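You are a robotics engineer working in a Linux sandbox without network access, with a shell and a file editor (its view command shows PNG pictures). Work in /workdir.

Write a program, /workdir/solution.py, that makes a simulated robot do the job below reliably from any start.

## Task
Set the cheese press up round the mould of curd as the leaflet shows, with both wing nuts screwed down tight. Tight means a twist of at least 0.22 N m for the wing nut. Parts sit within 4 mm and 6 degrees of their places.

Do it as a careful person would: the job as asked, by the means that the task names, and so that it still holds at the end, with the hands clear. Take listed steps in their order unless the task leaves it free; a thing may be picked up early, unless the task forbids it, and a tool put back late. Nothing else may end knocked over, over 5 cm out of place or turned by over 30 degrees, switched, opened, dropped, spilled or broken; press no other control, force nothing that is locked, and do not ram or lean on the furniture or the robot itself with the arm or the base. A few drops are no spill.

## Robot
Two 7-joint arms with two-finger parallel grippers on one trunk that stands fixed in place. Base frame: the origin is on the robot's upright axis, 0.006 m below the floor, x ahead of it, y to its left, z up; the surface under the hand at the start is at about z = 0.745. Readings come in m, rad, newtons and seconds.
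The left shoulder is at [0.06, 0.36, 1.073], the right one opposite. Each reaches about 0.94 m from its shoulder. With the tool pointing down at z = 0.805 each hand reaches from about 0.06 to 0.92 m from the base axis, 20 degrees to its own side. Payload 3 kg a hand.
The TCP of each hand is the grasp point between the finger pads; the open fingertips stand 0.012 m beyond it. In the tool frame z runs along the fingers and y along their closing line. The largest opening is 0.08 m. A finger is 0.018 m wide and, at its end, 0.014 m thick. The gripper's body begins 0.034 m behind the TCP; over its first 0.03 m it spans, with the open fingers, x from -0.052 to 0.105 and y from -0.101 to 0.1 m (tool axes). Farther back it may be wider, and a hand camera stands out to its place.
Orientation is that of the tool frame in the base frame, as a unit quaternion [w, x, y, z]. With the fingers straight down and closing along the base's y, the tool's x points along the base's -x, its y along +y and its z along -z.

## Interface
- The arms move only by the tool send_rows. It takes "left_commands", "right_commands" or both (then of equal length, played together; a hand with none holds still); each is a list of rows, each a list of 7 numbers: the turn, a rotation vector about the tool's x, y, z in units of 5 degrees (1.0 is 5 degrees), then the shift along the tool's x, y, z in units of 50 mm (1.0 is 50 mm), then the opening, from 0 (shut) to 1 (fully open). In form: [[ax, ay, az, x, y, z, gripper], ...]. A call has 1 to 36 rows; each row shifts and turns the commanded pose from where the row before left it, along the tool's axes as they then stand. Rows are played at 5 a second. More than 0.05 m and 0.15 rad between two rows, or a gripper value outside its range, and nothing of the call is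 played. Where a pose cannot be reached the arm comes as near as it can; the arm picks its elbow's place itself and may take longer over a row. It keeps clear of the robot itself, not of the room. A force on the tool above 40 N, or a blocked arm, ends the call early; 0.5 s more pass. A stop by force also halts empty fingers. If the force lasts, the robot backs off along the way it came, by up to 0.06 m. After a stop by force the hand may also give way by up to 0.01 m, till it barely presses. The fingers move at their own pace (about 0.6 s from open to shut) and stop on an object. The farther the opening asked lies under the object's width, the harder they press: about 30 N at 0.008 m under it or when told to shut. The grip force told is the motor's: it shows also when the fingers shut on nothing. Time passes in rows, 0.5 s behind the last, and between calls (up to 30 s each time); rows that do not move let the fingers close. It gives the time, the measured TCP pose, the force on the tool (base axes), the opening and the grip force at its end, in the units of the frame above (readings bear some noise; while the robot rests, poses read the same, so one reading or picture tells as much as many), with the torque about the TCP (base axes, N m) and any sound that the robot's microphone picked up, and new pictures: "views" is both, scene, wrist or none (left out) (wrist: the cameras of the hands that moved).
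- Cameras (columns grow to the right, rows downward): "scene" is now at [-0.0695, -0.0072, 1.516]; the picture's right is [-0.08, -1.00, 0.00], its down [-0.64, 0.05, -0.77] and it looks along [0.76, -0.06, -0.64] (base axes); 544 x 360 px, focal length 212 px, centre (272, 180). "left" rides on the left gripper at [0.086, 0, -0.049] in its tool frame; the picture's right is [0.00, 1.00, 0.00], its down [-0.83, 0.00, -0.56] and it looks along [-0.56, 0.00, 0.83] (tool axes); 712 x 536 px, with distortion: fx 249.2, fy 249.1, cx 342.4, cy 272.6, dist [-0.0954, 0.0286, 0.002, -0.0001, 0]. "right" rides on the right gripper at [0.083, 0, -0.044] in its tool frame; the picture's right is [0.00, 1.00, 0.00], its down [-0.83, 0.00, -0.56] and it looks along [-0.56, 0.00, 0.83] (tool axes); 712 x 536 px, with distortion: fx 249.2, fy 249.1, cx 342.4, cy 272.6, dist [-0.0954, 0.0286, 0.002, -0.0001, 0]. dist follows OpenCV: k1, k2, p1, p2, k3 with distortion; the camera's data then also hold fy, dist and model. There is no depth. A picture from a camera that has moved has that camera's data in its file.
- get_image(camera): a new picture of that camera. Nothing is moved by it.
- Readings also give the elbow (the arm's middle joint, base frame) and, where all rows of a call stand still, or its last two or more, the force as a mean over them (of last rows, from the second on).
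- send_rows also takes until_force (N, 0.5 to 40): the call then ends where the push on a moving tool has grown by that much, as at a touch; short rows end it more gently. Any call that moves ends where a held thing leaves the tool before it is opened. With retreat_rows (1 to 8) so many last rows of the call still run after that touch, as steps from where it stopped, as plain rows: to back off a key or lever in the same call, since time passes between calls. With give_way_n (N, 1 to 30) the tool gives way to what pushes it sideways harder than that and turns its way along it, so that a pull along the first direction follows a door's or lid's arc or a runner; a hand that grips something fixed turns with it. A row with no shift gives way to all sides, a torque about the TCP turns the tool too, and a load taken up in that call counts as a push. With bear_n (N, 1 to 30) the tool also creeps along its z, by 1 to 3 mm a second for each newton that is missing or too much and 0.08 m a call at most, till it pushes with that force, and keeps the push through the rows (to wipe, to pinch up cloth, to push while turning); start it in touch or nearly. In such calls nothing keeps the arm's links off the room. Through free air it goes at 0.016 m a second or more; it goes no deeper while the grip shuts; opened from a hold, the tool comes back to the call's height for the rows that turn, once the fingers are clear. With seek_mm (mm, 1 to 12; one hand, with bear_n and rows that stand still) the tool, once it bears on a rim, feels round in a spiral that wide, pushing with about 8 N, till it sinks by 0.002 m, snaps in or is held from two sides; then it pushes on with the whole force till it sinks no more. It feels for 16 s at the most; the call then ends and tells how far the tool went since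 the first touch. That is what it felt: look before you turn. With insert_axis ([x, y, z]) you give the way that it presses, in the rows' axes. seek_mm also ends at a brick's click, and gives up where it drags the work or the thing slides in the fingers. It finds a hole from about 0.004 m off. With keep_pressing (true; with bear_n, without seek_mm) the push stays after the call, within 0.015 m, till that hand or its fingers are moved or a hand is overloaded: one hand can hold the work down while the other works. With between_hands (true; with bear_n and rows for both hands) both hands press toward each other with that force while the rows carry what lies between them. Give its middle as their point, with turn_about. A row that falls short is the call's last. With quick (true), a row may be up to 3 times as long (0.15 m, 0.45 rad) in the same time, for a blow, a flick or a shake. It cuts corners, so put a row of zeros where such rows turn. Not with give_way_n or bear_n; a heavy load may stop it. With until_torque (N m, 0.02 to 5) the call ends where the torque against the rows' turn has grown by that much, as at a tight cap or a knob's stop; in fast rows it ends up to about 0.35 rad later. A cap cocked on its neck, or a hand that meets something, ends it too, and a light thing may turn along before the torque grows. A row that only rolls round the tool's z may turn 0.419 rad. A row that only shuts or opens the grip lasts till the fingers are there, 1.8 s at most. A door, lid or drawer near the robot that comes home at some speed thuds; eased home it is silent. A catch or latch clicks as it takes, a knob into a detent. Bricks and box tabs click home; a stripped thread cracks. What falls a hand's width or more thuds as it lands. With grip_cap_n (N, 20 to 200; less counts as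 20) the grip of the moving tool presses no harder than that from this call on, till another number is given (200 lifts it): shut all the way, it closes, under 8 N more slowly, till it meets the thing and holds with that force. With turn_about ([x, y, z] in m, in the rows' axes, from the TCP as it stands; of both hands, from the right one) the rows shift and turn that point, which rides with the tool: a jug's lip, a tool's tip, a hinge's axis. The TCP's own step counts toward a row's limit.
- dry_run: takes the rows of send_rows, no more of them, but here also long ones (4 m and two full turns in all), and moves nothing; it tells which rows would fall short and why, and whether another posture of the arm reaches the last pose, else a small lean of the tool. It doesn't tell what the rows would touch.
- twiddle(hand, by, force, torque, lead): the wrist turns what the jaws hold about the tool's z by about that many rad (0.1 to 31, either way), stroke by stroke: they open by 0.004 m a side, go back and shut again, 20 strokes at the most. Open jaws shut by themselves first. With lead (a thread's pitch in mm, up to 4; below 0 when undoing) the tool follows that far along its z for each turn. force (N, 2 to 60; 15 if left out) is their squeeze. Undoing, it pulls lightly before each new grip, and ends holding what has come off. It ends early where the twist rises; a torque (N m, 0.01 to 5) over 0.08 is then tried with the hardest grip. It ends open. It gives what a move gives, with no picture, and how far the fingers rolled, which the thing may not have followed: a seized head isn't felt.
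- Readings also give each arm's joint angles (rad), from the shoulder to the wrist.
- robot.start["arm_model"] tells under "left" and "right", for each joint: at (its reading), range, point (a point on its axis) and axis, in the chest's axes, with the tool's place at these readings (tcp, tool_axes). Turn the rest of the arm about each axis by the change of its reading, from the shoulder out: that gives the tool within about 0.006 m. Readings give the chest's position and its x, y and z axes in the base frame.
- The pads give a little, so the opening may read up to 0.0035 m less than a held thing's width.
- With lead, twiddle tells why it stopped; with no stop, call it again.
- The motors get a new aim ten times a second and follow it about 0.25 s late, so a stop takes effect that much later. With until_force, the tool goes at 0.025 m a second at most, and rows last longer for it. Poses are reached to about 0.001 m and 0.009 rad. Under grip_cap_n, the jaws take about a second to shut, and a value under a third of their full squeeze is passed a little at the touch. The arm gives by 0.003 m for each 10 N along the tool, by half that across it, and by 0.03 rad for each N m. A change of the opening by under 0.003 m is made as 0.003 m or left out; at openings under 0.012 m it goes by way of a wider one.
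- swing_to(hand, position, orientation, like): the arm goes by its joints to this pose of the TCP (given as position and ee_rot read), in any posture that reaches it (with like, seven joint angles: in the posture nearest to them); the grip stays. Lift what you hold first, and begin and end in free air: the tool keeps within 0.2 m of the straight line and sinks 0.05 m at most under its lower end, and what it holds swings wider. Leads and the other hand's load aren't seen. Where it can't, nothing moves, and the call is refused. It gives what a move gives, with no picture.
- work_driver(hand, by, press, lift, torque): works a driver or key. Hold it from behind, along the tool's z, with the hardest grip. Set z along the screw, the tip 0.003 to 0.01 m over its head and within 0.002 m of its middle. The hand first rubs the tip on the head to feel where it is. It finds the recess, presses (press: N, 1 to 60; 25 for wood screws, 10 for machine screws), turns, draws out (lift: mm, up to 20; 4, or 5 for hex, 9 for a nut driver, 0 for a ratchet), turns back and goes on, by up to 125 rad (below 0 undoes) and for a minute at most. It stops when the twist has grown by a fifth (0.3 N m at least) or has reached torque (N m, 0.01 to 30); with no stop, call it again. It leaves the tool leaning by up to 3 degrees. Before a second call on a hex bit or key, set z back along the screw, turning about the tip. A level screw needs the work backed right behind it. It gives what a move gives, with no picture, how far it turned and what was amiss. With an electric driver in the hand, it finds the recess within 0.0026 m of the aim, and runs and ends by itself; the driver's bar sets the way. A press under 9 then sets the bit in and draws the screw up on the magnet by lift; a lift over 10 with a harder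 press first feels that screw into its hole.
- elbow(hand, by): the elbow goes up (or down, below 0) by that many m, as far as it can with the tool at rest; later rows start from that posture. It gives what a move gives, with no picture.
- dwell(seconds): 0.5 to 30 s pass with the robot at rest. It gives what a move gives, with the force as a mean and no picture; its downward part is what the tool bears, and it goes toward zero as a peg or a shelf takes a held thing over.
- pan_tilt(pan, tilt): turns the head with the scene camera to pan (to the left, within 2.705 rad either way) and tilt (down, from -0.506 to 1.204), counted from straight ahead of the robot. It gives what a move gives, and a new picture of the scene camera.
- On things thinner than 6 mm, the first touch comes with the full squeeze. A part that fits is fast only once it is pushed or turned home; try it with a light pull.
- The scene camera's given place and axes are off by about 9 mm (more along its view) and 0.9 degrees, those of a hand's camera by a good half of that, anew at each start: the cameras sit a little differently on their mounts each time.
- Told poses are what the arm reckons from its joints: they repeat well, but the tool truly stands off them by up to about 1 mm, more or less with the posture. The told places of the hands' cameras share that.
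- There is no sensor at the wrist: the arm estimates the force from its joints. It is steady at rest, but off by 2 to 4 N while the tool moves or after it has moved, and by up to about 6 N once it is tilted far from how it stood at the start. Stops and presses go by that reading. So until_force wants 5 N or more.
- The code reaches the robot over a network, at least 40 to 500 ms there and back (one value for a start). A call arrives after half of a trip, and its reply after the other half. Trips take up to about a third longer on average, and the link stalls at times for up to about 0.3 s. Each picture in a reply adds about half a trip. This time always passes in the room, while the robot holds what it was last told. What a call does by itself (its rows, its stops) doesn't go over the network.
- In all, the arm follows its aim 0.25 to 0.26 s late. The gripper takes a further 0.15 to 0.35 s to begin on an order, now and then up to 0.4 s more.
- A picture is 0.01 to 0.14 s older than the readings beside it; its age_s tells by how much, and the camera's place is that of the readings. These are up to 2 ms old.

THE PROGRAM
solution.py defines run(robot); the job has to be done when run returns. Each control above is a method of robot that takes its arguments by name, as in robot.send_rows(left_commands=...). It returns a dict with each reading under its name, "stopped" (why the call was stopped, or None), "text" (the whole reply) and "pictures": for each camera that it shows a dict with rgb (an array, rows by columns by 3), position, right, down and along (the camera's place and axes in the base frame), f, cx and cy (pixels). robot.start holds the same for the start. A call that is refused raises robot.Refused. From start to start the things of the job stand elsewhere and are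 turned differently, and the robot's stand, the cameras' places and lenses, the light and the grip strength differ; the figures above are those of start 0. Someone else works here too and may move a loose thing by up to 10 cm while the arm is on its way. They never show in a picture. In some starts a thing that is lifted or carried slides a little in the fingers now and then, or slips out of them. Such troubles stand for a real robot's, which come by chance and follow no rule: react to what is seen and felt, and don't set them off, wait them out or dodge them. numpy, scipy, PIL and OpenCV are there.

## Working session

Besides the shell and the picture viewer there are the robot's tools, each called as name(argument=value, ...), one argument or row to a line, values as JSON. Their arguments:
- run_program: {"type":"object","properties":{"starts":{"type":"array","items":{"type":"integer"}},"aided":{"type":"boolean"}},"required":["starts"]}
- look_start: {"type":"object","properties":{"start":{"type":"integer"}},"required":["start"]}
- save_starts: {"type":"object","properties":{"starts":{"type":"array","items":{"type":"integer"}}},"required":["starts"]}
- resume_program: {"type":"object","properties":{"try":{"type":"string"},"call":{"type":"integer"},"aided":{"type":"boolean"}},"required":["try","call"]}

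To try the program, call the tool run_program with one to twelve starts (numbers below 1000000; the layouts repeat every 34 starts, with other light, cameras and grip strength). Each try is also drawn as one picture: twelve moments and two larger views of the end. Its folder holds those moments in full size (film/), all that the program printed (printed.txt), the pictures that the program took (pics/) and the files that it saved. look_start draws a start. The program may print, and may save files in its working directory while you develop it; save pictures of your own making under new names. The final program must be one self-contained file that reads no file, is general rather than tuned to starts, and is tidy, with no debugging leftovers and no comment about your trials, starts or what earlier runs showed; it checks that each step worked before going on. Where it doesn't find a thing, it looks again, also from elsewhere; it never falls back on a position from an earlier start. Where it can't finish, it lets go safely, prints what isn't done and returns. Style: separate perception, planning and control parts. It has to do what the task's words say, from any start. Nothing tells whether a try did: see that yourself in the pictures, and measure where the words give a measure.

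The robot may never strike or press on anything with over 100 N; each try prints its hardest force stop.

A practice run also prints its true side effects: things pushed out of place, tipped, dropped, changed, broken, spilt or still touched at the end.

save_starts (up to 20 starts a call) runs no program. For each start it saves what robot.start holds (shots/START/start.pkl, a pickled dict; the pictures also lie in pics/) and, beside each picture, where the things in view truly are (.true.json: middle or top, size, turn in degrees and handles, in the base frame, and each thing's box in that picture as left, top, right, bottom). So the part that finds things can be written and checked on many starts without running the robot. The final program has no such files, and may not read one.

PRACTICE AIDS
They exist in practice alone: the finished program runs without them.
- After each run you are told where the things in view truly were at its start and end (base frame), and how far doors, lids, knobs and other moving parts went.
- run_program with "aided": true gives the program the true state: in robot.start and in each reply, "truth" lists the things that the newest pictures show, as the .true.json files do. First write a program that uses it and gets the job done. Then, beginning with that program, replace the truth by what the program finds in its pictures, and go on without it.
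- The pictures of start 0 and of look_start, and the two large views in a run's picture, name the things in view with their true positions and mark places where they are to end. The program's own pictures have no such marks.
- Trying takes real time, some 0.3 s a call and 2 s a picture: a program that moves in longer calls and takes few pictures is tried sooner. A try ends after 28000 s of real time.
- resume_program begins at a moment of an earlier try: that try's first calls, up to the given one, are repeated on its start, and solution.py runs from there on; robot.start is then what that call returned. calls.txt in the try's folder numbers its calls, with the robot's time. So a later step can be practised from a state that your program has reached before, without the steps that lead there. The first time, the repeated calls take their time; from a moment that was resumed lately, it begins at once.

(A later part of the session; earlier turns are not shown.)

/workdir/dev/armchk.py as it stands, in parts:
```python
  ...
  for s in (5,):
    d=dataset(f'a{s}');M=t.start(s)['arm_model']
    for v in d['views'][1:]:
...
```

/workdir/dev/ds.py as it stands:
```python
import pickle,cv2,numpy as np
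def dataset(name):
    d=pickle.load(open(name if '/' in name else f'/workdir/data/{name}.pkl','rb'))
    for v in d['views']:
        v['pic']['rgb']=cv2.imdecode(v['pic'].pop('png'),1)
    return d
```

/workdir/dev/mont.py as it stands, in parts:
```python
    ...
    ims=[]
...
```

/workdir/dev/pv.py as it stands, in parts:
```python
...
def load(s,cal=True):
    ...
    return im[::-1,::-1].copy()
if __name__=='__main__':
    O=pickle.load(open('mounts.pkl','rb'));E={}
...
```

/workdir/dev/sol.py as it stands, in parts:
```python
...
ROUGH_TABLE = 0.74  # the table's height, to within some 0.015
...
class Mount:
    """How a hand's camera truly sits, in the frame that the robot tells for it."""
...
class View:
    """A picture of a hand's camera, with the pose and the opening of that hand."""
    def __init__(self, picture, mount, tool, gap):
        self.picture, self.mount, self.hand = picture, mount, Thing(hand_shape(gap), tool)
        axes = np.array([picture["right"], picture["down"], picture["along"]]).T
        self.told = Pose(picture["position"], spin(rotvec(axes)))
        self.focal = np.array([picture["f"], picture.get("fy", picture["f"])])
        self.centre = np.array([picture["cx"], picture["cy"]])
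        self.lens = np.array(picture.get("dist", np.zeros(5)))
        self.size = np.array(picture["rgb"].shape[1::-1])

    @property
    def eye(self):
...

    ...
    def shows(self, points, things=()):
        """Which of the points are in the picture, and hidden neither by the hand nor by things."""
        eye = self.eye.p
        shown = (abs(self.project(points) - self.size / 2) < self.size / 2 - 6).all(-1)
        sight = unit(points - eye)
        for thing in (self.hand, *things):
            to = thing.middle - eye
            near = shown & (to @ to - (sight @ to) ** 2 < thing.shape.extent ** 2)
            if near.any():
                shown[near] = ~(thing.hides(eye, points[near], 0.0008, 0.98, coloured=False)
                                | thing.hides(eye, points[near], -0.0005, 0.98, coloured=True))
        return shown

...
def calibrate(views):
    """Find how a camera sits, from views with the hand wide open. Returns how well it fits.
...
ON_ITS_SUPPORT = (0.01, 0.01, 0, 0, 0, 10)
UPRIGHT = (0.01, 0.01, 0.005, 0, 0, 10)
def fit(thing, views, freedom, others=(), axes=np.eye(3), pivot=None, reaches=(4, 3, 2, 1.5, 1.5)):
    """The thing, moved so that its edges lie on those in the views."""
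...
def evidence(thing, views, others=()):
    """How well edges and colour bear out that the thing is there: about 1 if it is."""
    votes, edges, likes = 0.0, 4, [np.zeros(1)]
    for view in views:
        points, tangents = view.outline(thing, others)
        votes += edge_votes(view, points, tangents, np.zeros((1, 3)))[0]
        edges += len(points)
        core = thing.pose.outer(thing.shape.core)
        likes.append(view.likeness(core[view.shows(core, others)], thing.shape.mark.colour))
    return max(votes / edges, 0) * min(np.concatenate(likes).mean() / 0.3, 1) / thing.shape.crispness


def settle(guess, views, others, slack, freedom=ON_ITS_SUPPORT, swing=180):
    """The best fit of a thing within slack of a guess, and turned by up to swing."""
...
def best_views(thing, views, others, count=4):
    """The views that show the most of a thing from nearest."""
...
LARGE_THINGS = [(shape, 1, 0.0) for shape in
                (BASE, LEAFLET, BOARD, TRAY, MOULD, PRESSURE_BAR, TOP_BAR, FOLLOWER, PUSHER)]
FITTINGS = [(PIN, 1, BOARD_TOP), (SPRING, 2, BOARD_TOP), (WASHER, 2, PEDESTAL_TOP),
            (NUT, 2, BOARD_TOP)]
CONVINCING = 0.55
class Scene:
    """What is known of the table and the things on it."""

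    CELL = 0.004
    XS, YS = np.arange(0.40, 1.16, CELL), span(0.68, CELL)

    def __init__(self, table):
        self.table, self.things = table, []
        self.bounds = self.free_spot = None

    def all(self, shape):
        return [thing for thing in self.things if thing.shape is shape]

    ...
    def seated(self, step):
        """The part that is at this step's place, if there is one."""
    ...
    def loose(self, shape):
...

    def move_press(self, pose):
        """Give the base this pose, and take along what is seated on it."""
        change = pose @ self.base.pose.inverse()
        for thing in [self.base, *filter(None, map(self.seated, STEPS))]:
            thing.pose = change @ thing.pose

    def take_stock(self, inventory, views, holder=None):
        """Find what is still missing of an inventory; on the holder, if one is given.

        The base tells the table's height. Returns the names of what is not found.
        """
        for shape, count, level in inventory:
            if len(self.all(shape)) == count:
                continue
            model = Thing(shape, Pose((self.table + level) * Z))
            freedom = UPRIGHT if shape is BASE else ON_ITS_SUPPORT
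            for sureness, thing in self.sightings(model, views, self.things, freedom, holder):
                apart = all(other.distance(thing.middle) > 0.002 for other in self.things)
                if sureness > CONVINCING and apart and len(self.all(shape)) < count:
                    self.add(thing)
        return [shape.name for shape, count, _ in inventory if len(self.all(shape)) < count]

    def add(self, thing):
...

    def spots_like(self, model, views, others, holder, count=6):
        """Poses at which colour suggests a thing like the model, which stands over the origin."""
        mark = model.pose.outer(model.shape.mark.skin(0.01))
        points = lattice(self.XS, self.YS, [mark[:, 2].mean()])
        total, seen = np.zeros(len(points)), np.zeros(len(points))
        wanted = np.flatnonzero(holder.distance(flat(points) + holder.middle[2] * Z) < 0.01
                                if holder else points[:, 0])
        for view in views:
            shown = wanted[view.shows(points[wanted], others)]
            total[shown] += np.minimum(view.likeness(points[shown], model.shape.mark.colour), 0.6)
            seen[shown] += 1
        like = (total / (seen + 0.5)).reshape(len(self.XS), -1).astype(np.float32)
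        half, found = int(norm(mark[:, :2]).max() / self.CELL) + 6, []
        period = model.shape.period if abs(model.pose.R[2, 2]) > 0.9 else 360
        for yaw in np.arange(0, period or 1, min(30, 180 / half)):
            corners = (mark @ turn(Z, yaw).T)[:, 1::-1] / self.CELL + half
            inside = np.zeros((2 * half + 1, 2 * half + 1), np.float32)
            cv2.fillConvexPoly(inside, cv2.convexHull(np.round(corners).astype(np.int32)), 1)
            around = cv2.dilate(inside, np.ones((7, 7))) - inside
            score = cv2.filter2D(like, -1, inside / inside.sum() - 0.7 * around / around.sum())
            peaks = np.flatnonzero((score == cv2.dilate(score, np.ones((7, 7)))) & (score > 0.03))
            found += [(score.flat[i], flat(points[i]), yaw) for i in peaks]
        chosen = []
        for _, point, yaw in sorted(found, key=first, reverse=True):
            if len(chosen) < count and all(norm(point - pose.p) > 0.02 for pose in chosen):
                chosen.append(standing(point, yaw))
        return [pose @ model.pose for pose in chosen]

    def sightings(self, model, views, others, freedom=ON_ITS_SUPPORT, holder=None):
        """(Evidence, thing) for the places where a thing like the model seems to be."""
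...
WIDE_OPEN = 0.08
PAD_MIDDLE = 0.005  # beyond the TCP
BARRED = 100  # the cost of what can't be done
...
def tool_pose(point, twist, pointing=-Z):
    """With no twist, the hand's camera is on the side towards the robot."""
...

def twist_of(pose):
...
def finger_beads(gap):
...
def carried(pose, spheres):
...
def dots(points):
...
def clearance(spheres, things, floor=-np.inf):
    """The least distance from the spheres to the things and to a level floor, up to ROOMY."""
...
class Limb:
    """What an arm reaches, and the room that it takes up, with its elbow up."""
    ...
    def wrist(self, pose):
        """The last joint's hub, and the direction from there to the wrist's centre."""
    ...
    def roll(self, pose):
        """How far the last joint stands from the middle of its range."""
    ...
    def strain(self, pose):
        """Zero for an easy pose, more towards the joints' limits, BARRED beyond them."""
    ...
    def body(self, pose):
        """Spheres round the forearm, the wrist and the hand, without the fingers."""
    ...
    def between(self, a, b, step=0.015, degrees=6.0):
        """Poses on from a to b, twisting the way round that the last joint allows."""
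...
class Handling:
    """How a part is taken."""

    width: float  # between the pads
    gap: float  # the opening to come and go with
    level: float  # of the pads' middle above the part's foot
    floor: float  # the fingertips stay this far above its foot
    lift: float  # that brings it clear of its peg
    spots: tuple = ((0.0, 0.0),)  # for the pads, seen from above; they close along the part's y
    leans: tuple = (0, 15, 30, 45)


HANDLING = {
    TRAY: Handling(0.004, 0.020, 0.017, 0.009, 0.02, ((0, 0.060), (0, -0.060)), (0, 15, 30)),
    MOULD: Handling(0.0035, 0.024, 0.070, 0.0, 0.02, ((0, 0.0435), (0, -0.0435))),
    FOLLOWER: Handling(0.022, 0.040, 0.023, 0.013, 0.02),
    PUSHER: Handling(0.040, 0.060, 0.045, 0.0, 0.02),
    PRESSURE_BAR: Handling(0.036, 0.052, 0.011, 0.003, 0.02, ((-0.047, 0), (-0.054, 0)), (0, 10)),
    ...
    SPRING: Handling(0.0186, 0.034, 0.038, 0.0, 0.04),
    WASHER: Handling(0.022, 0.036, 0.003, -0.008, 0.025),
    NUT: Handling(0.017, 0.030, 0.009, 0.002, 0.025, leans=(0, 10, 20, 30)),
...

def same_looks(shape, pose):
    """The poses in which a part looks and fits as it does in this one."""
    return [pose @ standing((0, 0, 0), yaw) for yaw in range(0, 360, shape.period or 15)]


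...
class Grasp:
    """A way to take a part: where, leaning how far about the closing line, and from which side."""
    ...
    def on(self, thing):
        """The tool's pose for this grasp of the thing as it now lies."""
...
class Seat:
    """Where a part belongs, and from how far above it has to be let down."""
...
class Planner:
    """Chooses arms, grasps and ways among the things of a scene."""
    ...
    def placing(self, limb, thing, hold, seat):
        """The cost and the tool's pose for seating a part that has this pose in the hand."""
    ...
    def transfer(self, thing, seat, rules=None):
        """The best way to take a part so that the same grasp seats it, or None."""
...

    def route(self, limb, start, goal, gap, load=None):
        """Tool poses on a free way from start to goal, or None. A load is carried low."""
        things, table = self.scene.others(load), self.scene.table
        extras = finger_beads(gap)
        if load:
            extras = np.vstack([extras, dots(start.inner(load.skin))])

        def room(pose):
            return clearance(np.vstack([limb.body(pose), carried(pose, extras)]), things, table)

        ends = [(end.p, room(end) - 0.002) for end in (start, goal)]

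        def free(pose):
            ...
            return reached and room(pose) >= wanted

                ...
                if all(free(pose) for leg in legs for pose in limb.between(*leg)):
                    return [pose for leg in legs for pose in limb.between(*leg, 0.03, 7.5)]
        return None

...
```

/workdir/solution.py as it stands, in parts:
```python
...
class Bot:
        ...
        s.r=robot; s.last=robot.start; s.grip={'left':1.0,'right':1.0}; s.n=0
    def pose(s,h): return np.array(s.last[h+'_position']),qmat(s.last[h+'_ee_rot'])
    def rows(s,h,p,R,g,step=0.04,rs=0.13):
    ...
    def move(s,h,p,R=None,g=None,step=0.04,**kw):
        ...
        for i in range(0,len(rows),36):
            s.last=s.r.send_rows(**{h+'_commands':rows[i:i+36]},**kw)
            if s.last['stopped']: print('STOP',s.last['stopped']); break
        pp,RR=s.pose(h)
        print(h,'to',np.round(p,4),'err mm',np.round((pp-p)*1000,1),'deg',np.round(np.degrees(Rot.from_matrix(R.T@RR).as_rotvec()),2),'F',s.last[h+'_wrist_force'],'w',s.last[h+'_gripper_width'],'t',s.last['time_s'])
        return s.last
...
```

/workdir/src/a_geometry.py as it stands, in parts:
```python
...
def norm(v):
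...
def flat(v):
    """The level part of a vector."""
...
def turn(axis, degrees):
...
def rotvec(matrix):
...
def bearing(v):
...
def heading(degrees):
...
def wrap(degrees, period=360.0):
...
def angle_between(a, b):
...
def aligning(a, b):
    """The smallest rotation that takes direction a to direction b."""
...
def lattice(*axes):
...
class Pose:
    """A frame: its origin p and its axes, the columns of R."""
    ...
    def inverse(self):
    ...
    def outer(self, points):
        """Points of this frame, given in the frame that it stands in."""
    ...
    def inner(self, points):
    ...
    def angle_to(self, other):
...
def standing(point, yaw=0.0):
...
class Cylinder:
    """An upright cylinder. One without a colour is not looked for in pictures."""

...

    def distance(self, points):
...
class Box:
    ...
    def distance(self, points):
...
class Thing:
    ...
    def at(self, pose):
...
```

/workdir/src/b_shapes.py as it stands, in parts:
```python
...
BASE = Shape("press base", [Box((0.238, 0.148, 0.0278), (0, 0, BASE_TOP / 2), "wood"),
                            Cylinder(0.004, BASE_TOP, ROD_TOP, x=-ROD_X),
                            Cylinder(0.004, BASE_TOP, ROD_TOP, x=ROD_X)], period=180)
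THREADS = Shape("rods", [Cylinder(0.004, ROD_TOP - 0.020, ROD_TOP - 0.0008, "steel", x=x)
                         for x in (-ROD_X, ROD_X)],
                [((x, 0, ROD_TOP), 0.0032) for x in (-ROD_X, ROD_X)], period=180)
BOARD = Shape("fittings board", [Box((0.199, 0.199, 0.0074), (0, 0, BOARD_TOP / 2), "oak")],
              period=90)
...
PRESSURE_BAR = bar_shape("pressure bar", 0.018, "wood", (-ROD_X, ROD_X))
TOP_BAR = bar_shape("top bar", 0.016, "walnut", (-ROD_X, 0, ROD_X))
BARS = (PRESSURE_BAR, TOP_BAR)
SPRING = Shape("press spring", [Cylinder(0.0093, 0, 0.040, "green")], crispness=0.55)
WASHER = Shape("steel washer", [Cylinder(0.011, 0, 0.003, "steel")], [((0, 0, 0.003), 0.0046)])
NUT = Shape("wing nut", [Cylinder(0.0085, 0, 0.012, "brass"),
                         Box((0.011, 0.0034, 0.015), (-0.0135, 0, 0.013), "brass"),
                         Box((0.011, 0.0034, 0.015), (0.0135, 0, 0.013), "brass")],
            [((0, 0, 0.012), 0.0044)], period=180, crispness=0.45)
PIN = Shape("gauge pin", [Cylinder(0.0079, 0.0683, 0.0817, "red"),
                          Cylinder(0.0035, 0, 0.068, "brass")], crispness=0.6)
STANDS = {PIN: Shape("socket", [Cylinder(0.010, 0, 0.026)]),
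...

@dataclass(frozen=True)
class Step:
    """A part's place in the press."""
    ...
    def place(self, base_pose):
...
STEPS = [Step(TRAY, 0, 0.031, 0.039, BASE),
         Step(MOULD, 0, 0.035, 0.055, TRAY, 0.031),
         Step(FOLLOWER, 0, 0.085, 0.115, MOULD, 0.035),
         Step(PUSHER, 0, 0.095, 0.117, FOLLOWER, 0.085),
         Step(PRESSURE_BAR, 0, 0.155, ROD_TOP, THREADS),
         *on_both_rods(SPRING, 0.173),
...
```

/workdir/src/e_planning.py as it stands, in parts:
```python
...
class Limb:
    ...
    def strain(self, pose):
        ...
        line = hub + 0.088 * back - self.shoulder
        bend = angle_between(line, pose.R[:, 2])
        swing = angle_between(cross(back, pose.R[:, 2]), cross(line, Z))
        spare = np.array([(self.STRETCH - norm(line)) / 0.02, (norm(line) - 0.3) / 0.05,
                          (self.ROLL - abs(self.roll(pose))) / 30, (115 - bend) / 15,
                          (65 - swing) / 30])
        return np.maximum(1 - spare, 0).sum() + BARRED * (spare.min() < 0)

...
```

```bash
cd /workdir && python - <<'E'
p='/workdir/src/b_shapes.py'; s=open(p).read()
s=s.replace('crispness=0.6)','crispness=0.42)').replace('crispness=0.55','crispness=0.62')
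open(p,'w').write(s)
p='/workdir/src/c_vision.py'; s=open(p).read()
s=s.replace("    return max(votes / edges, 0) * min(np.concatenate(likes).mean() / 0.3, 1) / thing.shape.crispness","    colour = np.interp(np.concatenate(likes).mean(), [0, 0.25, 0.7], [0, 0.9, 1.05])\n    return max(votes / edges, 0) / thing.shape.crispness * colour")
open(p,'w').write(s)
p='/workdir/src/d_scene.py'; s=open(p).read()
s=s.replace("MOULD, PRESSURE_BAR, TOP_BAR,","MOULD, TOP_BAR, PRESSURE_BAR,").replace("holder, count=6)","holder, count=8)").replace("np.arange(0.40, 1.16, CELL)","np.arange(0.44, 1.16, CELL)")
s=s.replace('''    def spots_like(self''','''    def refresh(self, views, lost=None):
        """Look for each thing where it was, and elsewhere if it is not there.

        The lost thing may have fallen. Returns whether that one was found.
        """
        found = True
        for thing in sorted(self.things, key=lambda thing: thing is lost):
            if thing.shape.mark.colour and (thing is lost or thing in self.loose(thing.shape)):
                sureness, sighted = self.relocate(thing, views, lost)
                if sureness > CONVINCING:
                    self.move(thing, sighted.pose)
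                elif thing is lost:
                    found = False
        return found

    def relocate(self, thing, views, lost):
        others = self.others(thing, lost)
        near = best_views(thing, views, others)
        there = settle(thing, near, others, 0.008, swing=20)
        found = [(evidence(there, near, others) + 0.1, there)]
        if found[0][0] < 0.75 or thing is lost:
            model = thing.at(Pose(thing.pose.p[2] * Z))
            found += self.sightings(model, views, others)
        return max(found, key=first)

    def spots_like(self''')
i=s.index('    def move_press'); j=s.index('    def take_stock')
s=s[:i]+'''    def move(self, thing, pose):
        """Give a thing a new pose. The base and the board take along what stands on them."""
        riders = []
        if thing.shape in (BASE, BOARD):
            pose = min(same_looks(thing.shape, pose), key=thing.pose.angle_to)
            riders = [other for other in self.others(thing)
                      if thing.distance(flat(other.pose.p) + (self.table + 0.004) * Z) < 0]
        change = pose @ thing.pose.inverse()
        for moved in (thing, *riders):
            moved.pose = change @ moved.pose

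'''+s[j:]
open(p,'w').write(s)
p='/workdir/src/e_planning.py'; s=open(p).read()
i=s.index('def same_looks'); j=s.index('@dataclass(frozen=True)\nclass Grasp')
open('/workdir/src/a_geometry.py','a').write(s[i:j]); s=s[:i]+s[j:]
s=s.replace('"""Tool poses on a free way from start to goal, or None. A load is carried low."""','"""The corners of a free way from start to goal, or None. A load is carried low."""')
s=s.replace("return [pose for leg in legs for pose in limb.between(*leg, 0.03, 7.5)]","return vias + [goal]")
s=s.replace('''        things, table = self.scene.others(load), self.scene.table
        extras = finger_beads(gap)
        if load:
            extras = np.vstack([extras, dots(start.inner(load.skin))])

        def room(pose):
            return clearance(np.vstack([limb.body(pose), carried(pose, extras)]), things, table)

''','''        room = self.room_test(limb, start, gap, load)
''')
s=s.replace('''    def route(self''','''    def room_test(self, limb, now, gap, load):
        """A measure of the room round the arm, the hand and its load at any pose of the tool."""
        things, extras = self.scene.others(load), finger_beads(gap)
        if load:
            extras = np.vstack([extras, dots(now.inner(load.skin))])
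        return lambda pose: clearance(np.vstack([limb.body(pose), carried(pose, extras)]), things,
                                      self.scene.table)

    def side_view(self, limb, now, hover, gap, load=None):
        """A pose near the hovering one from which the camera sees its target another way."""
        room, level = self.room_test(limb, now, gap, load), turn(Z, twist_of(hover))
        for rise, shift in itertools.product(
                (0.015, 0.04, 0.08), ((0.06, 0.025), (0.06, -0.025), (0.03, 0.04), (0.03, -0.04),
                                      (0, 0.05), (0, -0.05), (-0.02, 0.05), (-0.02, -0.05))):
            pose = hover + level @ (*shift, rise)
            if limb.strain(pose) < BARRED and room(pose) > 0.012:
                return pose
        return hover

    def route(self''')
s+='''def survey_poses(limb, round_number):
    """Poses high above the table from which a hand's camera sees it all; others in each round."""
    shift = 0.03 * min(round_number, 1) * heading(100.0 * round_number)
    return [tool_pose((x, limb.side * y, ROUGH_TABLE + z) + shift, limb.side * twist)
            for x, y, z, twist in ((0.60, 0.36, 0.34, 0), (0.75, 0.32, 0.33, 20),
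                                   (0.70, 0.24, 0.33, -110), (0.72, 0.12, 0.33, -25),
                                   (0.63, 0.04, 0.34, -70))]


def rest_pose(limb, middle):
    """Out of the other arm's way, beside the middle of the work."""
    return tool_pose((0.50, middle + limb.side * 0.44, ROUGH_TABLE + 0.36), -20 * limb.side)


'''
open(p,'w').write(s)
E
cat > src/f_control.py <<'E'
# =====================================================================================
# Control
# =====================================================================================

TOUCH = 7.0  # N


class Setback(Exception):
    """A step went wrong. It may be tried again after a new look."""


class Hand:
    """Moves one arm, and keeps its last readings."""

    def __init__(self, robot, name, side):
        self.robot, self.name, self.reading = robot, name, robot.start
        chest = Pose(robot.start["chest position"], np.array(robot.start["chest axes"]).T)
        self.limb = Limb(side, chest.outer(robot.start["arm_model"][name]["point"][0]))
        self.mount, self.gap = Mount(Pose()), WIDE_OPEN
        self.load, self.hold = None, None  # the thing in the hand, and its pose in the tool's frame

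    @property
    def pose(self):
        w, x, y, z = self.reading[self.name + "_ee_rot"]
        return Pose(self.reading[self.name + "_position"],
                    Rotation.from_quat([x, y, z, w]).as_matrix())

    @property
    def width(self):
        return self.reading[self.name + "_gripper_width"]

    def grips(self, shape):
        wanted = HANDLING[shape].width
        return max(wanted - 0.005, 0.0015) < self.width < wanted + 0.003

    def note(self, reading):
        self.reading = reading
        if self.load:
            self.load.pose = self.pose @ self.hold
            if not self.grips(self.load.shape):
                name, self.load = self.load.shape.name, None
                raise Setback(f"the {name} has left the fingers")

    def follow(self, poses, **options):
        """Take the tool through the poses, a row each. Returns whether it was stopped."""
        rows = []
        for before, after in zip([self.pose, *poses], poses):
            step = before.inverse() @ after
            rows.append(np.r_[np.degrees(rotvec(step.R)) / 5, step.p / 0.05,
                              self.gap / WIDE_OPEN].tolist())
        for start in range(0, len(rows), 36):
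            self.note(self.robot.send_rows(**{self.name + "_commands": rows[start:start + 36]},
                                           **options))
            if self.reading["stopped"]:
                return True
        return False

    def move(self, goal, step=0.03):
        """Go straight to the goal through free air."""
        if self.follow(list(self.limb.between(self.pose, goal, step, 7.5))):
            raise Setback(f"the {self.name} arm was {self.reading['stopped']}")

    def feel(self, goal, force=TOUCH, step=0.004):
        """Go slowly to the goal, but only up to a touch. Returns whether there was one."""
        return self.follow(list(self.limb.between(self.pose, goal, step)), until_force=force)

    def home_in(self, goal, force=TOUCH + 2):
        """Come down to the goal in stages, each of which makes up for the last one's error."""
        heights = [h for h in (0.008, 0.004, 0) if self.pose.p[2] - goal.p[2] > 1.5 * h]
        return any(self.feel(goal + height * Z, force) for height in heights)

    def set_gap(self, gap):
        if gap != self.gap:
            self.gap = gap
            self.follow([self.pose] * 2)

    def release(self, gap):
        self.load = None
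        self.set_gap(gap)

    def look(self):
        picture = self.robot.get_image(camera=self.name)["pictures"][self.name]
        return View(picture, self.mount, self.pose, self.width)


class Fitter:
    """Sets the press up, step by step."""

    def __init__(self, robot):
        self.robot, self.scene = robot, Scene(ROUGH_TABLE)
        self.hands = [Hand(robot, "left", 1), Hand(robot, "right", -1)]
        self.planner = Planner(self.scene, [hand.limb for hand in self.hands])
        self.rounds = itertools.count()
        self.tightened = set()

    # ---- getting about

    def travel(self, hand, goal):
        corners = self.planner.route(hand.limb, hand.pose, goal, hand.width, hand.load)
        if corners is None:
            raise Setback(f"the {hand.name} arm finds no free way")
        for corner in corners:
            hand.move(corner, 0.02 if hand.load else 0.03)

    def park(self, hand):
        middle = self.scene.base.pose.p[1] if self.scene.all(BASE) else 0.0
        rest = rest_pose(hand.limb, middle)
        if norm(hand.pose.p - rest.p) > 0.02:
            self.travel(hand, rest)

    def engage(self, limb):
        """The hand of that arm, with the other one out of its way."""
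        hand, other = sorted(self.hands, key=lambda hand: hand.limb is not limb)
        self.park(other)
        return hand

    # ---- looking round

    def tour(self):
        """Views of the whole table, by one hand after the other."""
        views, round_number = [], next(self.rounds)
        for limb in self.planner.limbs:
            hand = self.engage(limb)
            for pose in survey_poses(limb, round_number):
                self.travel(hand, pose)
                hand.set_gap(WIDE_OPEN)
                views.append(hand.look())
        return views

    def close_views(self, point):
        """Views of the table round a point, from lower down."""
        limb = min(self.planner.limbs, key=lambda limb: norm(point - limb.shoulder))
        hand, views = self.engage(limb), []
        away = bearing(point - limb.shoulder) + 20 * np.sin(2.0 * next(self.rounds))
        room = self.planner.room_test(limb, hand.pose, WIDE_OPEN, None)
        for ahead, aside in ((0.07, 0.0), (0.02, 0.05), (0.0, -0.04)):
            poses = (tool_pose(point + turn(Z, away) @ (ahead - back, aside, rise), away)
                     for rise, back in lattice([0.14, 0.20, 0.30], np.arange(0, 0.25, 0.03)))
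            pose = next((p for p in poses if limb.strain(p) < 1 and room(p) > 0.025), None)
            if pose:
                self.travel(hand, pose)
                views.append(hand.look())
        return views

    def survey(self):
        """Calibrate the hands' cameras and find all the things."""
        for hand in self.hands:
            hand.move(hand.pose + max(ROUGH_TABLE + 0.36 - hand.pose.p[2], 0) * Z)
        views = []
        for _ in range(3):
            fresh = self.tour()
            views += fresh
            missing = [f"{hand.name} hand's fingers" for hand in self.hands
                       if calibrate([view for view in views if view.mount is hand.mount]) < 0.5]
            missing = missing or self.scene.take_stock(LARGE_THINGS, fresh)
            if not missing:
                board = self.scene.all(BOARD)[0]
                missing = self.scene.take_stock(FITTINGS, self.close_views(board.pose.p), board)
            if not missing:
                return
        raise Setback("can't find: " + ", ".join(missing))

    def measure(self, thing, views, others, slack=0.008, freedom=UPRIGHT, swing=25):
        """The thing's pose as the views show it."""
        seen = settle(thing, views, others, slack, swing=swing)
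        seen = fit(seen, views, freedom, others)
        if evidence(seen, views[-1:], others) < 0.45:
            raise Setback(f"the {thing.shape.name} is not where it was expected")
        return seen.pose

    def approach(self, hand, thing, hover_over):
        """Come to hover over a thing, wherever the camera shows it to be on arrival."""
        others = self.scene.others(thing)
        for _ in range(3):
            side = self.planner.side_view(hand.limb, hand.pose, hover_over(thing), hand.width)
            self.travel(hand, side)
            views = [hand.look()]
            thing.pose = self.measure(thing, views, others, 0.014, ON_ITS_SUPPORT)
            self.travel(hand, hover_over(thing))
            views.append(hand.look())
            latest = self.measure(thing, views[1:], others, 0.014, ON_ITS_SUPPORT)
            if norm(latest.p - thing.pose.p) < 0.004:
                thing.pose = fit(thing, views, UPRIGHT, others).pose
                return
            thing.pose = latest
        raise Setback(f"the {thing.shape.name} doesn't keep its place")

    # ---- taking and seating parts

    def seat_for(self, step, guide_pose=None):
        """A step's seat, reckoned from what guides it if that has been measured."""
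        base = guide_pose + -step.guide_level * Z if guide_pose else self.scene.base.pose
        return Seat(step.place(base), step.entry - step.level)

    def bring_within_reach(self, thing, seat):
        """A plan to take the thing to its seat; it is first brought nearer where need be."""
        for _ in range(6):
            plan = self.planner.transfer(thing, seat)
            if plan and plan.cost < 4.5:
                return plan
            drag = self.planner.drag(thing, seat) if thing.shape in BARS else None
            relay = None if drag and drag.suffices else self.planner.relay(thing, seat)
            if relay:
                self.set_down(self.take(thing, relay), relay.seat)
            elif drag:
                self.slide(thing, drag)
            elif plan:
                return plan
            else:
                break
        raise Setback(f"the {thing.shape.name} is out of reach")

    def slide(self, bar, drag):
        """Bear on a bar with shut fingertips, and slide it over the table."""
        hand, press = self.engage(drag.limb), bar.pose.inverse() @ drag.poses[0]
        hand.set_gap(0)
        self.approach(hand, bar, lambda bar: bar.pose @ press + 0.025 * Z)
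        start = bar.pose @ press
        if norm(start.p - drag.poses[0].p) > 0.008:
            return
        if not hand.feel(start + -0.008 * Z, 6, 0.002) or hand.pose.p[2] > start.p[2] + 0.006:
            raise Setback(f"the fingers did not meet the {bar.shape.name}")
        offset = hand.pose.p - drag.poses[0].p - 0.002 * Z
        stopped = hand.follow([pose + offset for leg in zip(drag.poses, drag.poses[1:])
                               for pose in hand.limb.between(*leg, 0.008, 3)])
        bar.pose = drag.poses[-1] @ press.inverse()
        hand.move(hand.pose + 0.025 * Z)
        if stopped:
            raise Setback(f"the {bar.shape.name} would not slide")
        bar.pose = self.measure(bar, [hand.look()], self.scene.others(bar), 0.014, ON_ITS_SUPPORT)

    def take(self, thing, plan):
        """Grip the thing and lift it clear. Returns the hand that holds it."""
        hand, rules = self.engage(plan.limb), HANDLING[thing.shape]
        self.grip(hand, thing, plan.grasp)
        hand.load = thing
        hand.move(hand.pose + rules.lift * Z, 0.006)
        return hand

    def grip(self, hand, thing, grasp):
        hand.set_gap(HANDLING[thing.shape].gap)
        self.approach(hand, thing, lambda thing: grasp.on(thing) + 0.045 * Z)
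        goal = grasp.on(thing)
        if hand.home_in(goal) and hand.pose.p[2] > goal.p[2] + 0.003:
            raise Setback(f"the fingers met something above the {thing.shape.name}")
        hand.set_gap(0)
        if not hand.grips(thing.shape):
            raise Setback(f"the fingers did not get the {thing.shape.name}")
        hand.hold = centred(thing.shape, hand.pose.inverse() @ thing.pose,
                            goal.inverse() @ thing.pose)

    def check_hold(self, hand, views):
        """See how the load lies in the fingers."""
        hand.hold = measure_hold(hand.load.shape, hand.hold, views)
        hand.load.pose = hand.pose @ hand.hold

    def carry_to(self, hand, seat):
        """The pose from which the load can be let down on to a seat."""
        cost, pose = self.planner.placing(hand.limb, hand.load, hand.hold, seat)
        if cost >= BARRED:
            raise Setback(f"the {hand.load.shape.name} can't be seated as it is held")
        return pose + (seat.entry + 0.018) * Z

    def set_down(self, hand, seat):
        thing = hand.load
        self.travel(hand, self.carry_to(hand, seat))
        hand.feel(seated_pose(hand, seat) + -0.01 * Z)
        hand.release(HANDLING[thing.shape].gap)
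        thing.pose = standing(flat(thing.pose.p) + seat.pose.p[2] * Z, thing.pose.yaw)
        hand.move(hand.pose + 0.04 * Z)

    def sight_seat(self, hand, step):
        """Carry the load over its seat, and measure that seat from two sides on the way."""
        hover, views = self.carry_to(hand, self.seat_for(step)), []
        for pose in (self.planner.side_view(hand.limb, hand.pose, hover, hand.width, hand.load), hover):
            self.travel(hand, pose)
            views.append(hand.look())
        self.check_hold(hand, views)
        for view in views:
            view.load = hand.load.at(view.hand.pose @ hand.hold)
        known = self.scene.base if step.guide is THREADS else self.scene.all(step.guide)[0]
        pose = self.measure(Thing(step.guide, known.pose), views[::-1],
                            self.scene.others(known, hand.load), 0.005, swing=2)
        if known is self.scene.base:
            self.scene.move(known, pose + (self.scene.table - pose.p[2]) * Z)
        return self.seat_for(step, pose)

    def insert(self, hand, step):
        """Let the load down on to its seat, and let go of it once it is there."""
        thing, rules = hand.load, HANDLING[step.shape]
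        seat = self.sight_seat(hand, step)
        for attempt in range(7):
            goal = seated_pose(hand, seat) + 0.0012 * min(attempt, 1) * heading(137.5 * attempt)
            if not hand.home_in(goal + (seat.entry + 0.003) * Z):
                hand.feel(hand.pose + -(seat.entry + 0.010) * Z, step=0.003)
            if thing.pose.p[2] - seat.pose.p[2] < rules.slack:
                hand.release(rules.gap)
                thing.pose = standing(flat(thing.pose.p) + seat.pose.p[2] * Z, thing.pose.yaw)
                hand.move(hand.pose + max(seat.entry, 0.045) * Z, 0.015)
                return
            hand.move(goal + (seat.entry + 0.015) * Z, 0.01)
            self.check_hold(hand, [hand.look()])
        raise Setback(f"the {thing.shape.name} won't go home")

    def install(self, step):
        seat = self.seat_for(step)
        thing = min(self.scene.loose(step.shape), key=lambda thing: thing.pose.p[1])
        self.in_doubt = thing
        hand = self.take(thing, self.bring_within_reach(thing, seat))
        self.insert(hand, step)
        thing.pose = self.measure(thing, [hand.look()], self.scene.others(thing), 0.003, ON_ITS_SUPPORT)

    def tighten(self, step):
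        nut = self.scene.seated(step)
        upright = replace(HANDLING[NUT], leans=(0,))
        limb = min(self.planner.limbs, key=lambda limb: norm(nut.pose.p - limb.shoulder))
        hand = self.engage(limb)
        grasp = min((Grasp((0, 0), 0, pose.R) for pose in same_looks(NUT, nut.pose)),
                    key=lambda grasp: abs(limb.roll(grasp.on(nut)) - 60))
        self.grip(hand, nut, grasp)
        start = hand.pose
        hand.follow([start @ standing((0, 0, 0), by) for by in range(10, 121, 10)], bear_n=5)
        for _ in range(4):
            hand.note(self.robot.twiddle(hand=hand.name, by=20, lead=1.25, torque=0.4))
            if hand.reading["stopped"]:
                break
        hand.gap = hand.width
        hand.move(hand.pose + 0.05 * Z, 0.015)
        hand.look()
        self.tightened.add(step)

    def assemble(self):
        self.survey()
        for step in STEPS:
            self.install(step)
            if step.shape is NUT:
                self.tighten(step)
        for hand in self.hands:
            self.park(hand)


def seated_pose(hand, seat):
    """The tool's pose that puts the load upright on its seat, with the least turn."""
    now = hand.load.pose
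    upright = Pose(seat.pose.p, aligning(now.R[:, 2], Z) @ now.R)
    if hand.load.shape in BARS:
        upright = min(same_looks(hand.load.shape, seat.pose), key=upright.angle_to)
    return upright @ hand.hold.inverse()


def centred(shape, hold, planned):
    """A part's pose in the hand once the pads have brought it to their middle."""
    hold = hold + (planned.p[1] - hold.p[1]) * Y
    return Pose(hold.p, aligning(hold.R[1], planned.R[1]).T @ np.eye(3)) if False else Pose(
        hold.p, hold.R @ aligning(planned.R[1], hold.R[1]))


def measure_hold(shape, hold, views):
    view = views[-1]
    tool = view.hand.pose
    seen = fit(Thing(shape, tool @ hold), [view], (0.003, 0.0002, 0.0002, 0, 2 if shape in BARS else 0, 0), (), tool.R,
               tool.outer(PAD_MIDDLE * Z))
    return tool.inverse() @ seen.pose


def run(robot):
    Fitter(robot).assemble()
E
python - <<'E'
p='/workdir/src/c_vision.py'; s=open(p).read()
s=s.replace('''        self.size = np.array(picture["rgb"].shape[1::-1])
''','''        self.size = np.array(picture["rgb"].shape[1::-1])
        self.load = None  # what the hand holds, where that hides things
''').replace("for thing in (self.hand, *things):","for thing in filter(None, (self.hand, self.load, *things)):")
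open(p,'w').write(s)
p='/workdir/src/e_planning.py'; s=open(p).read()
s=s.replace("    leans: tuple = (0, 15, 30, 45)\n","    leans: tuple = (0, 15, 30, 45)\n    slack: float = 0.003  # it may be let go this far above its seat\n")
s=s.replace("-0.008, 0.025),","-0.008, 0.025, slack=0.011),")
open(p,'w').write(s)
p='/workdir/src/f_control.py'; s=open(p).read()
s=s.replace('''Pose(hold.p, aligning(hold.R[1], planned.R[1]).T @ np.eye(3)) if False else Pose(
        hold.p,''','Pose(hold.p,')
open(p,'w').write(s)
E
cat > dev/suffix.py <<'E'


# ---------------- development logging ----------------
import pickle, time, traceback, functools, sys
_LOG=[];_TRUTH={};_OUT=[];_t=[0]
_print=print
def print(*a): _OUT.append('%5.0f '%_t[0]+' '.join(map(str,a))); _VERB and _print(_OUT[-1])
_VERB=False
def _mm(v): return '('+' '.join('%.1f'%(1000*x) for x in v)+')'
def _tr(shape,p):
    n='cheese press base' if shape in (BASE,THREADS) else shape.name
    c=[t for t in _TRUTH.get('now',[]) if t['name']==n]
    if not c: return ''
    t=min(c,key=lambda t:norm(np.array(t['centre'])-p.p-shape.middle))
    return ' TRUEERR %s yaw %.1f tilt %s'%(_mm(p.p-[*t['centre'][:2],t['foot_top_z'][0]]),wrap(p.yaw-t['yaw'],shape.period) if shape.period else 0,t['tilt'])
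class _Rec:
    def __init__(s,r): s.r=r; s.start=r.start; s.Refused=r.Refused; s.keep('start',{},r.start)
    def keep(s,n,k,r):
        r=dict(r); r['pictures']={c:{**{a:b for a,b in p.items() if a!='rgb'},'png':cv2.imencode('.png',p['rgb'])[1]} for c,p in r.get('pictures',{}).items()}; _LOG.append((n,k,r))
    def __getattr__(s,n):
        def f(**k):
            r=getattr(s.r,n)(**k); _VERB or s.keep(n,k,r); _t[0]=r.get('time_s',_t[0])
            if n=='get_image': _TRUTH['now']=r.get('truth',[]); _TRUTH['n']=_TRUTH.get('n',-1)+1; r['pictures'][k['camera']]['n']=_TRUTH['n']
            else:
                t=[l for l in r['text'].split('\n') if l and not l.startswith(('left_','right_','chest','head','time_s','truth')) and 'joints allow' not in l and 'as much as was asked' not in l]
                if t: print('   #',n,t)
            return r
        return f
def _wrap(cls,name,before=None,after=None):
    o=cls[name] if isinstance(cls,dict) else getattr(cls,name)
    def f(*a,**k):
        if before: before(*a,**k)
        r=o(*a,**k)
        if after: after(r,*a,**k)
        return r
    cls.__setitem__(name,f) if isinstance(cls,dict) else setattr(cls,name,f)
_wrap(Fitter,'install',lambda s,st:print('== install',st.shape.name,st.x,'call',len(_LOG)))
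_wrap(Fitter,'tighten',lambda s,st:print('== tighten',st.x,'call',len(_LOG)))
_wrap(Fitter,'take',lambda s,t,p:print(' take','RL'[p.limb.side>0],p.grasp.spot,'lean',p.grasp.lean,'cost %.1f'%p.cost,'twist %.0f'%twist_of(p.grasp.on(t))))
_wrap(Fitter,'slide',lambda s,t,d:print(' slide','RL'[d.limb.side>0],_mm(d.poses[-1].p-d.poses[0].p),'turn %.0f'%d.poses[0].angle_to(d.poses[-1]),d.suffices,'lean %.0f'%(180-d.poses[0].tilt)))
_wrap(Fitter,'measure',None,lambda r,s,t,v,o,*a,**k:print('  measure',t.shape.name,[x.picture['n'] for x in v],_mm(r.p-t.pose.p),'%.1f°'%wrap(r.yaw-t.pose.yaw),'ev %.2f'%evidence(t.at(r),v[-1:],o),_tr(t.shape,r)))
def _mh(r,sh,h,v):
    T=v[-1].hand.pose; print('  hold',[x.picture['n'] for x in v],_mm(r.outer(sh.middle)-h.outer(sh.middle)),np.degrees(rotvec(r.R@h.R.T)).round(1),'ev %.2f>%.2f'%(evidence(Thing(sh,T@h),v[-1:]),evidence(Thing(sh,T@r),v[-1:])),_tr(sh,T@r))
_wrap(globals(),'measure_hold',None,_mh)
_wrap(Hand,'feel',None,lambda r,h,g,*a,**k:r and print('  touch',_mm(h.pose.p-g.p),h.reading[h.name+'_wrist_force']))
_wrap(Hand,'set_gap',None,lambda r,h,g:g==0 and print('  shut',h.width,h.reading[h.name+'_gripper_force']))
_run=run
def run(robot):
    try: _run(_Rec(robot))
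    except Exception: print(traceback.format_exc()[-900:])
    if not _VERB:
        pickle.dump(_LOG,open('log.pkl','wb')); open('log.txt','w').write('\n'.join(_OUT)+'\n')
E
cat > dev/build.py <<'E'
import glob,os,sys
def source(): return ''.join(open(f).read() for f in sorted(glob.glob('/workdir/src/*.py')))
def put(p,s):
    if not os.path.exists(p) or open(p).read()!=s: open(p,'w').write(s)
put('/workdir/dev/sol.py',source()); put('/workdir/dev/sold.py',source()+open('/workdir/dev/suffix.py').read())
if __name__=='__main__': put('/workdir/solution.py',open('/workdir/dev/sol.py' if 'final' in sys.argv else '/workdir/dev/sold.py').read())
E
python dev/build.py && python -c "import solution"
```

```text
(no output)
```

run_program(
  starts=[1],
  aided=true,
)

```text
start 1: the program ran to its end; ended at 2 s after 2 calls; force stops 0; side effects: none; picture: runs/011_start1/film.png
truly, at the start (base frame, m): cheese press base middle [0.669, 0.023, 0.871], turned -76.0 degrees; whey tray middle [0.631, 0.247, 0.76], turned -102.0 degrees; cheese mould middle [0.808, 0.27, 0.788], turned -90.0 degrees; follower disc middle [0.683, 0.437, 0.764], turned -89.0 degrees; pusher block middle [0.577, 0.417, 0.778], turned -91.0 degrees; pressure bar middle [0.828, 0.055, 0.757], turned -71.0 degrees; gauge pin middle [0.763, -0.327, 0.797], turned -78.0 degrees; press spring middle [0.734, -0.191, 0.776], turned -78.0 degrees; press spring middle [0.749, -0.259, 0.776], turned -78.0 degrees; top bar middle [0.907, -0.233, 0.756], turned -97.0 degrees; steel washer middle [0.666, -0.205, 0.768], turned -78.0 degrees; steel washer middle [0.68, -0.274, 0.768], turned -78.0 degrees; wing nut middle [0.602, -0.219, 0.767], turned -78.0 degrees; wing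 nut middle [0.617, -0.287, 0.767], turned -78.0 degrees; fittings board middle [0.684, -0.268, 0.765], turned -78.0 degrees
truly, at the end (base frame, m): cheese press base middle [0.669, 0.023, 0.871], turned -76.0 degrees; whey tray middle [0.631, 0.247, 0.76], turned -102.0 degrees; cheese mould middle [0.808, 0.27, 0.788], turned -90.0 degrees; follower disc middle [0.683, 0.437, 0.764], turned -89.0 degrees; pusher block middle [0.577, 0.417, 0.778], turned -91.0 degrees; pressure bar middle [0.828, 0.055, 0.757], turned -71.0 degrees; gauge pin middle [0.763, -0.327, 0.797], turned -78.0 degrees; press spring middle [0.734, -0.191, 0.776], turned -78.0 degrees; press spring middle [0.749, -0.259, 0.776], turned -78.0 degrees; top bar middle [0.907, -0.233, 0.756], turned -97.0 degrees; steel washer middle [0.666, -0.205, 0.768], turned -78.0 degrees; steel washer middle [0.68, -0.274, 0.768], turned -78.0 degrees; wing nut middle [0.602, -0.219, 0.767], turned -78.0 degrees; wing nut middle [0.617, -0.287, 0.767], turned -78.0 degrees; fittings board middle [0.684, -0.268, 0.765], turned -78.0 degrees
```

```bash
cd /workdir; cat $(ls -d runs/* | tail -1)/log.txt
```

```text
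    2 Traceback (most recent call last):
  File "solution.py", line 1646, in run
    try: _run(_Rec(robot))
         ~~~~^^^^^^^^^^^^^
  File "solution.py", line 1597, in run
    Fitter(robot).assemble()
    ~~~~~~~~~~~~~~~~~~~~~~^^
  File "solution.py", line 1564, in assemble
    self.survey()
    ~~~~~~~~~~~^^
  File "solution.py", line 1382, in survey
    fresh = self.tour()
  File "solution.py", line 1354, in tour
    hand = self.engage(limb)
  File "solution.py", line 1345, in engage
    self.park(other)
    ~~~~~~~~~^^^^^^^
  File "solution.py", line 1340, in park
    self.travel(hand, rest)
    ~~~~~~~~~~~^^^^^^^^^^^^
  File "solution.py", line 1332, in travel
    raise Setback(f"the {hand.name} arm finds no free way")
<run_path>.Setback: the right arm finds no free way
```

```bash
cd /workdir; wc -l src/*; cat > dev/replay.py <<'E'
"replay(run, upto): re-run the current program on a try's recorded replies; returns the Fitter"
import build, sold as S, numpy as np, pickle, glob, cv2, sys, traceback
from mont import mont
np.set_printoptions(precision=3,suppress=True,linewidth=200)
def rundir(r): return sorted(glob.glob(f'/workdir/runs/{r}' if '_' in str(r) else f'/workdir/runs/*_start{r}'))[-1]
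class End(BaseException): pass
class Fake:
    class Refused(Exception): pass
    def __init__(s,r,upto): s.L=pickle.load(open(rundir(r)+'/log.pkl','rb')); s.i=0; s.upto=upto or len(s.L); s.start=s.next('start')
    def next(s,n):
        if s.i>=s.upto or s.L[s.i][0]!=n: raise End(f'call {s.i}: asked {n}')
        r=s.L[s.i][2]; s.i+=1
        for p in r['pictures'].values(): p['rgb']=cv2.imdecode(p.pop('png'),1)
        return r
    def __getattr__(s,n): return lambda **k:s.next(n)
VIEWS=[]
S._wrap(S.Hand,'look',None,lambda r,h:VIEWS.append(r))
def replay(r,upto=None,verbose=True):
    S._VERB=True; VIEWS.clear(); S._TRUTH.clear()
    if not verbose: S._print=lambda *a:0
    F=S.Fitter(S._Rec(Fake(r,upto)))
    try: F.assemble()
    except End as e: print('END',e)
    except Exception: print(traceback.format_exc()[-700:])
    return F
from pv import draw
if __name__=='__main__': replay(sys.argv[1])
E
cd dev; python - <<'E'
from replay import *
F=replay(1); h=F.hands[1]; r=S.rest_pose(h.limb,0)
for p in (h.pose,r,*S.survey_poses(h.limb,0)):
    hub,back=h.limb.wrist(p); line=hub+.088*back-h.limb.shoulder; print(h.limb.strain(p),S.norm(line),S.angle_between(line,p.R[:,2]),h.limb.roll(p))
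E
```

```text
  295 src/a_geometry.py
   79 src/b_shapes.py
  290 src/c_vision.py
  168 src/d_scene.py
  399 src/e_planning.py
  366 src/f_control.py
 1597 total

  File "/workdir/dev/replay.py", line 22, in replay
    try: F.assemble()
         ~~~~~~~~~~^^
  File "/workdir/dev/sold.py", line 1564, in assemble
    self.survey()
    ~~~~~~~~~~~^^
  File "/workdir/dev/sold.py", line 1382, in survey
    fresh = self.tour()
  File "/workdir/dev/sold.py", line 1354, in tour
    hand = self.engage(limb)
  File "/workdir/dev/sold.py", line 1345, in engage
    self.park(other)
    ~~~~~~~~~^^^^^^^
  File "/workdir/dev/sold.py", line 1340, in park
    self.travel(hand, rest)
    ~~~~~~~~~~~^^^^^^^^^^^^
  File "/workdir/dev/sold.py", line 1332, in travel
    raise Setback(f"the {hand.name} arm finds no free way")
sold.Setback: the right arm finds no free way

101.10928548844974 0.5207729063791267 116.63928232674623 -47.993625236994035
101.5385760735398 0.4287366133155684 123.07864110309697 -14.696734773308748
101.02223414564098 0.5001325277625259 115.33351218461463 -45.000636577333864
0.5790331819822265 0.6367573227044965 108.6854977297334 -68.31810499182906
0.6607693853677403 0.5989976646436238 109.9115407805161 54.38040958335688
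0.5580046467873843 0.6473039895268918 108.37006970181076 -39.982562867098665
0.7147136859363333 0.6048395065021113 110.720705289045 -4.308921015585156
```

```bash
cd /workdir; python - <<'E'
p='/workdir/src/e_planning.py'; s=open(p).read()
s=s.replace("        bend = angle_between(line, pose.R[:, 2])\n","").replace(" (115 - bend) / 15,\n                          (65"," (65")
open(p,'w').write(s)
E
python dev/build.py
```

```text
(no output)
```

run_program(
  starts=[1],
  aided=true,
)

```text
start 1: the program ran to its end; ended at 213 s after 140 calls; force stops 0; side effects: none; picture: runs/012_start1/film.png
truly, at the start (base frame, m): cheese press base middle [0.669, 0.023, 0.871], turned -76.0 degrees; whey tray middle [0.631, 0.247, 0.76], turned -102.0 degrees; cheese mould middle [0.808, 0.27, 0.788], turned -90.0 degrees; follower disc middle [0.683, 0.437, 0.764], turned -89.0 degrees; pusher block middle [0.577, 0.417, 0.778], turned -91.0 degrees; pressure bar middle [0.828, 0.055, 0.757], turned -71.0 degrees; gauge pin middle [0.763, -0.327, 0.797], turned -78.0 degrees; press spring middle [0.734, -0.191, 0.776], turned -78.0 degrees; press spring middle [0.749, -0.259, 0.776], turned -78.0 degrees; top bar middle [0.907, -0.233, 0.756], turned -97.0 degrees; steel washer middle [0.666, -0.205, 0.768], turned -78.0 degrees; steel washer middle [0.68, -0.274, 0.768], turned -78.0 degrees; wing nut middle [0.602, -0.219, 0.767], turned -78.0 degrees; wing nut middle [0.617, -0.287, 0.767], turned -78.0 degrees; fittings board middle [0.684, -0.268, 0.765], turned -78.0 degrees
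truly, at the end (base frame, m): cheese press base middle [0.669, 0.023, 0.871], turned -76.0 degrees; whey tray middle [0.668, 0.027, 0.794], turned -117.0 degrees; cheese mould middle [0.668, 0.026, 0.826], turned -61.0 degrees; follower disc middle [0.668, 0.025, 0.852], turned -104.0 degrees; pusher block middle [0.668, 0.023, 0.876], turned -77.0 degrees; pressure bar middle [0.802, 0.165, 0.757], turned -97.0 degrees; gauge pin middle [0.763, -0.327, 0.797], turned -78.0 degrees; press spring middle [0.734, -0.191, 0.776], turned -78.0 degrees; press spring middle [0.749, -0.259, 0.776], turned -78.0 degrees; top bar middle [0.907, -0.233, 0.756], turned -97.0 degrees; steel washer middle [0.666, -0.205, 0.768], turned -78.0 degrees; steel washer middle [0.68, -0.274, 0.768], turned -78.0 degrees; wing nut middle [0.602, -0.219, 0.767], turned -78.0 degrees; wing nut middle [0.617, -0.287, 0.767], turned -78.0 degrees; leaflet middle [1.061, 0.139, 0.881], turned -98.0 degrees; fittings board middle [0.684, -0.268, 0.765], turned -78.0 degrees
```

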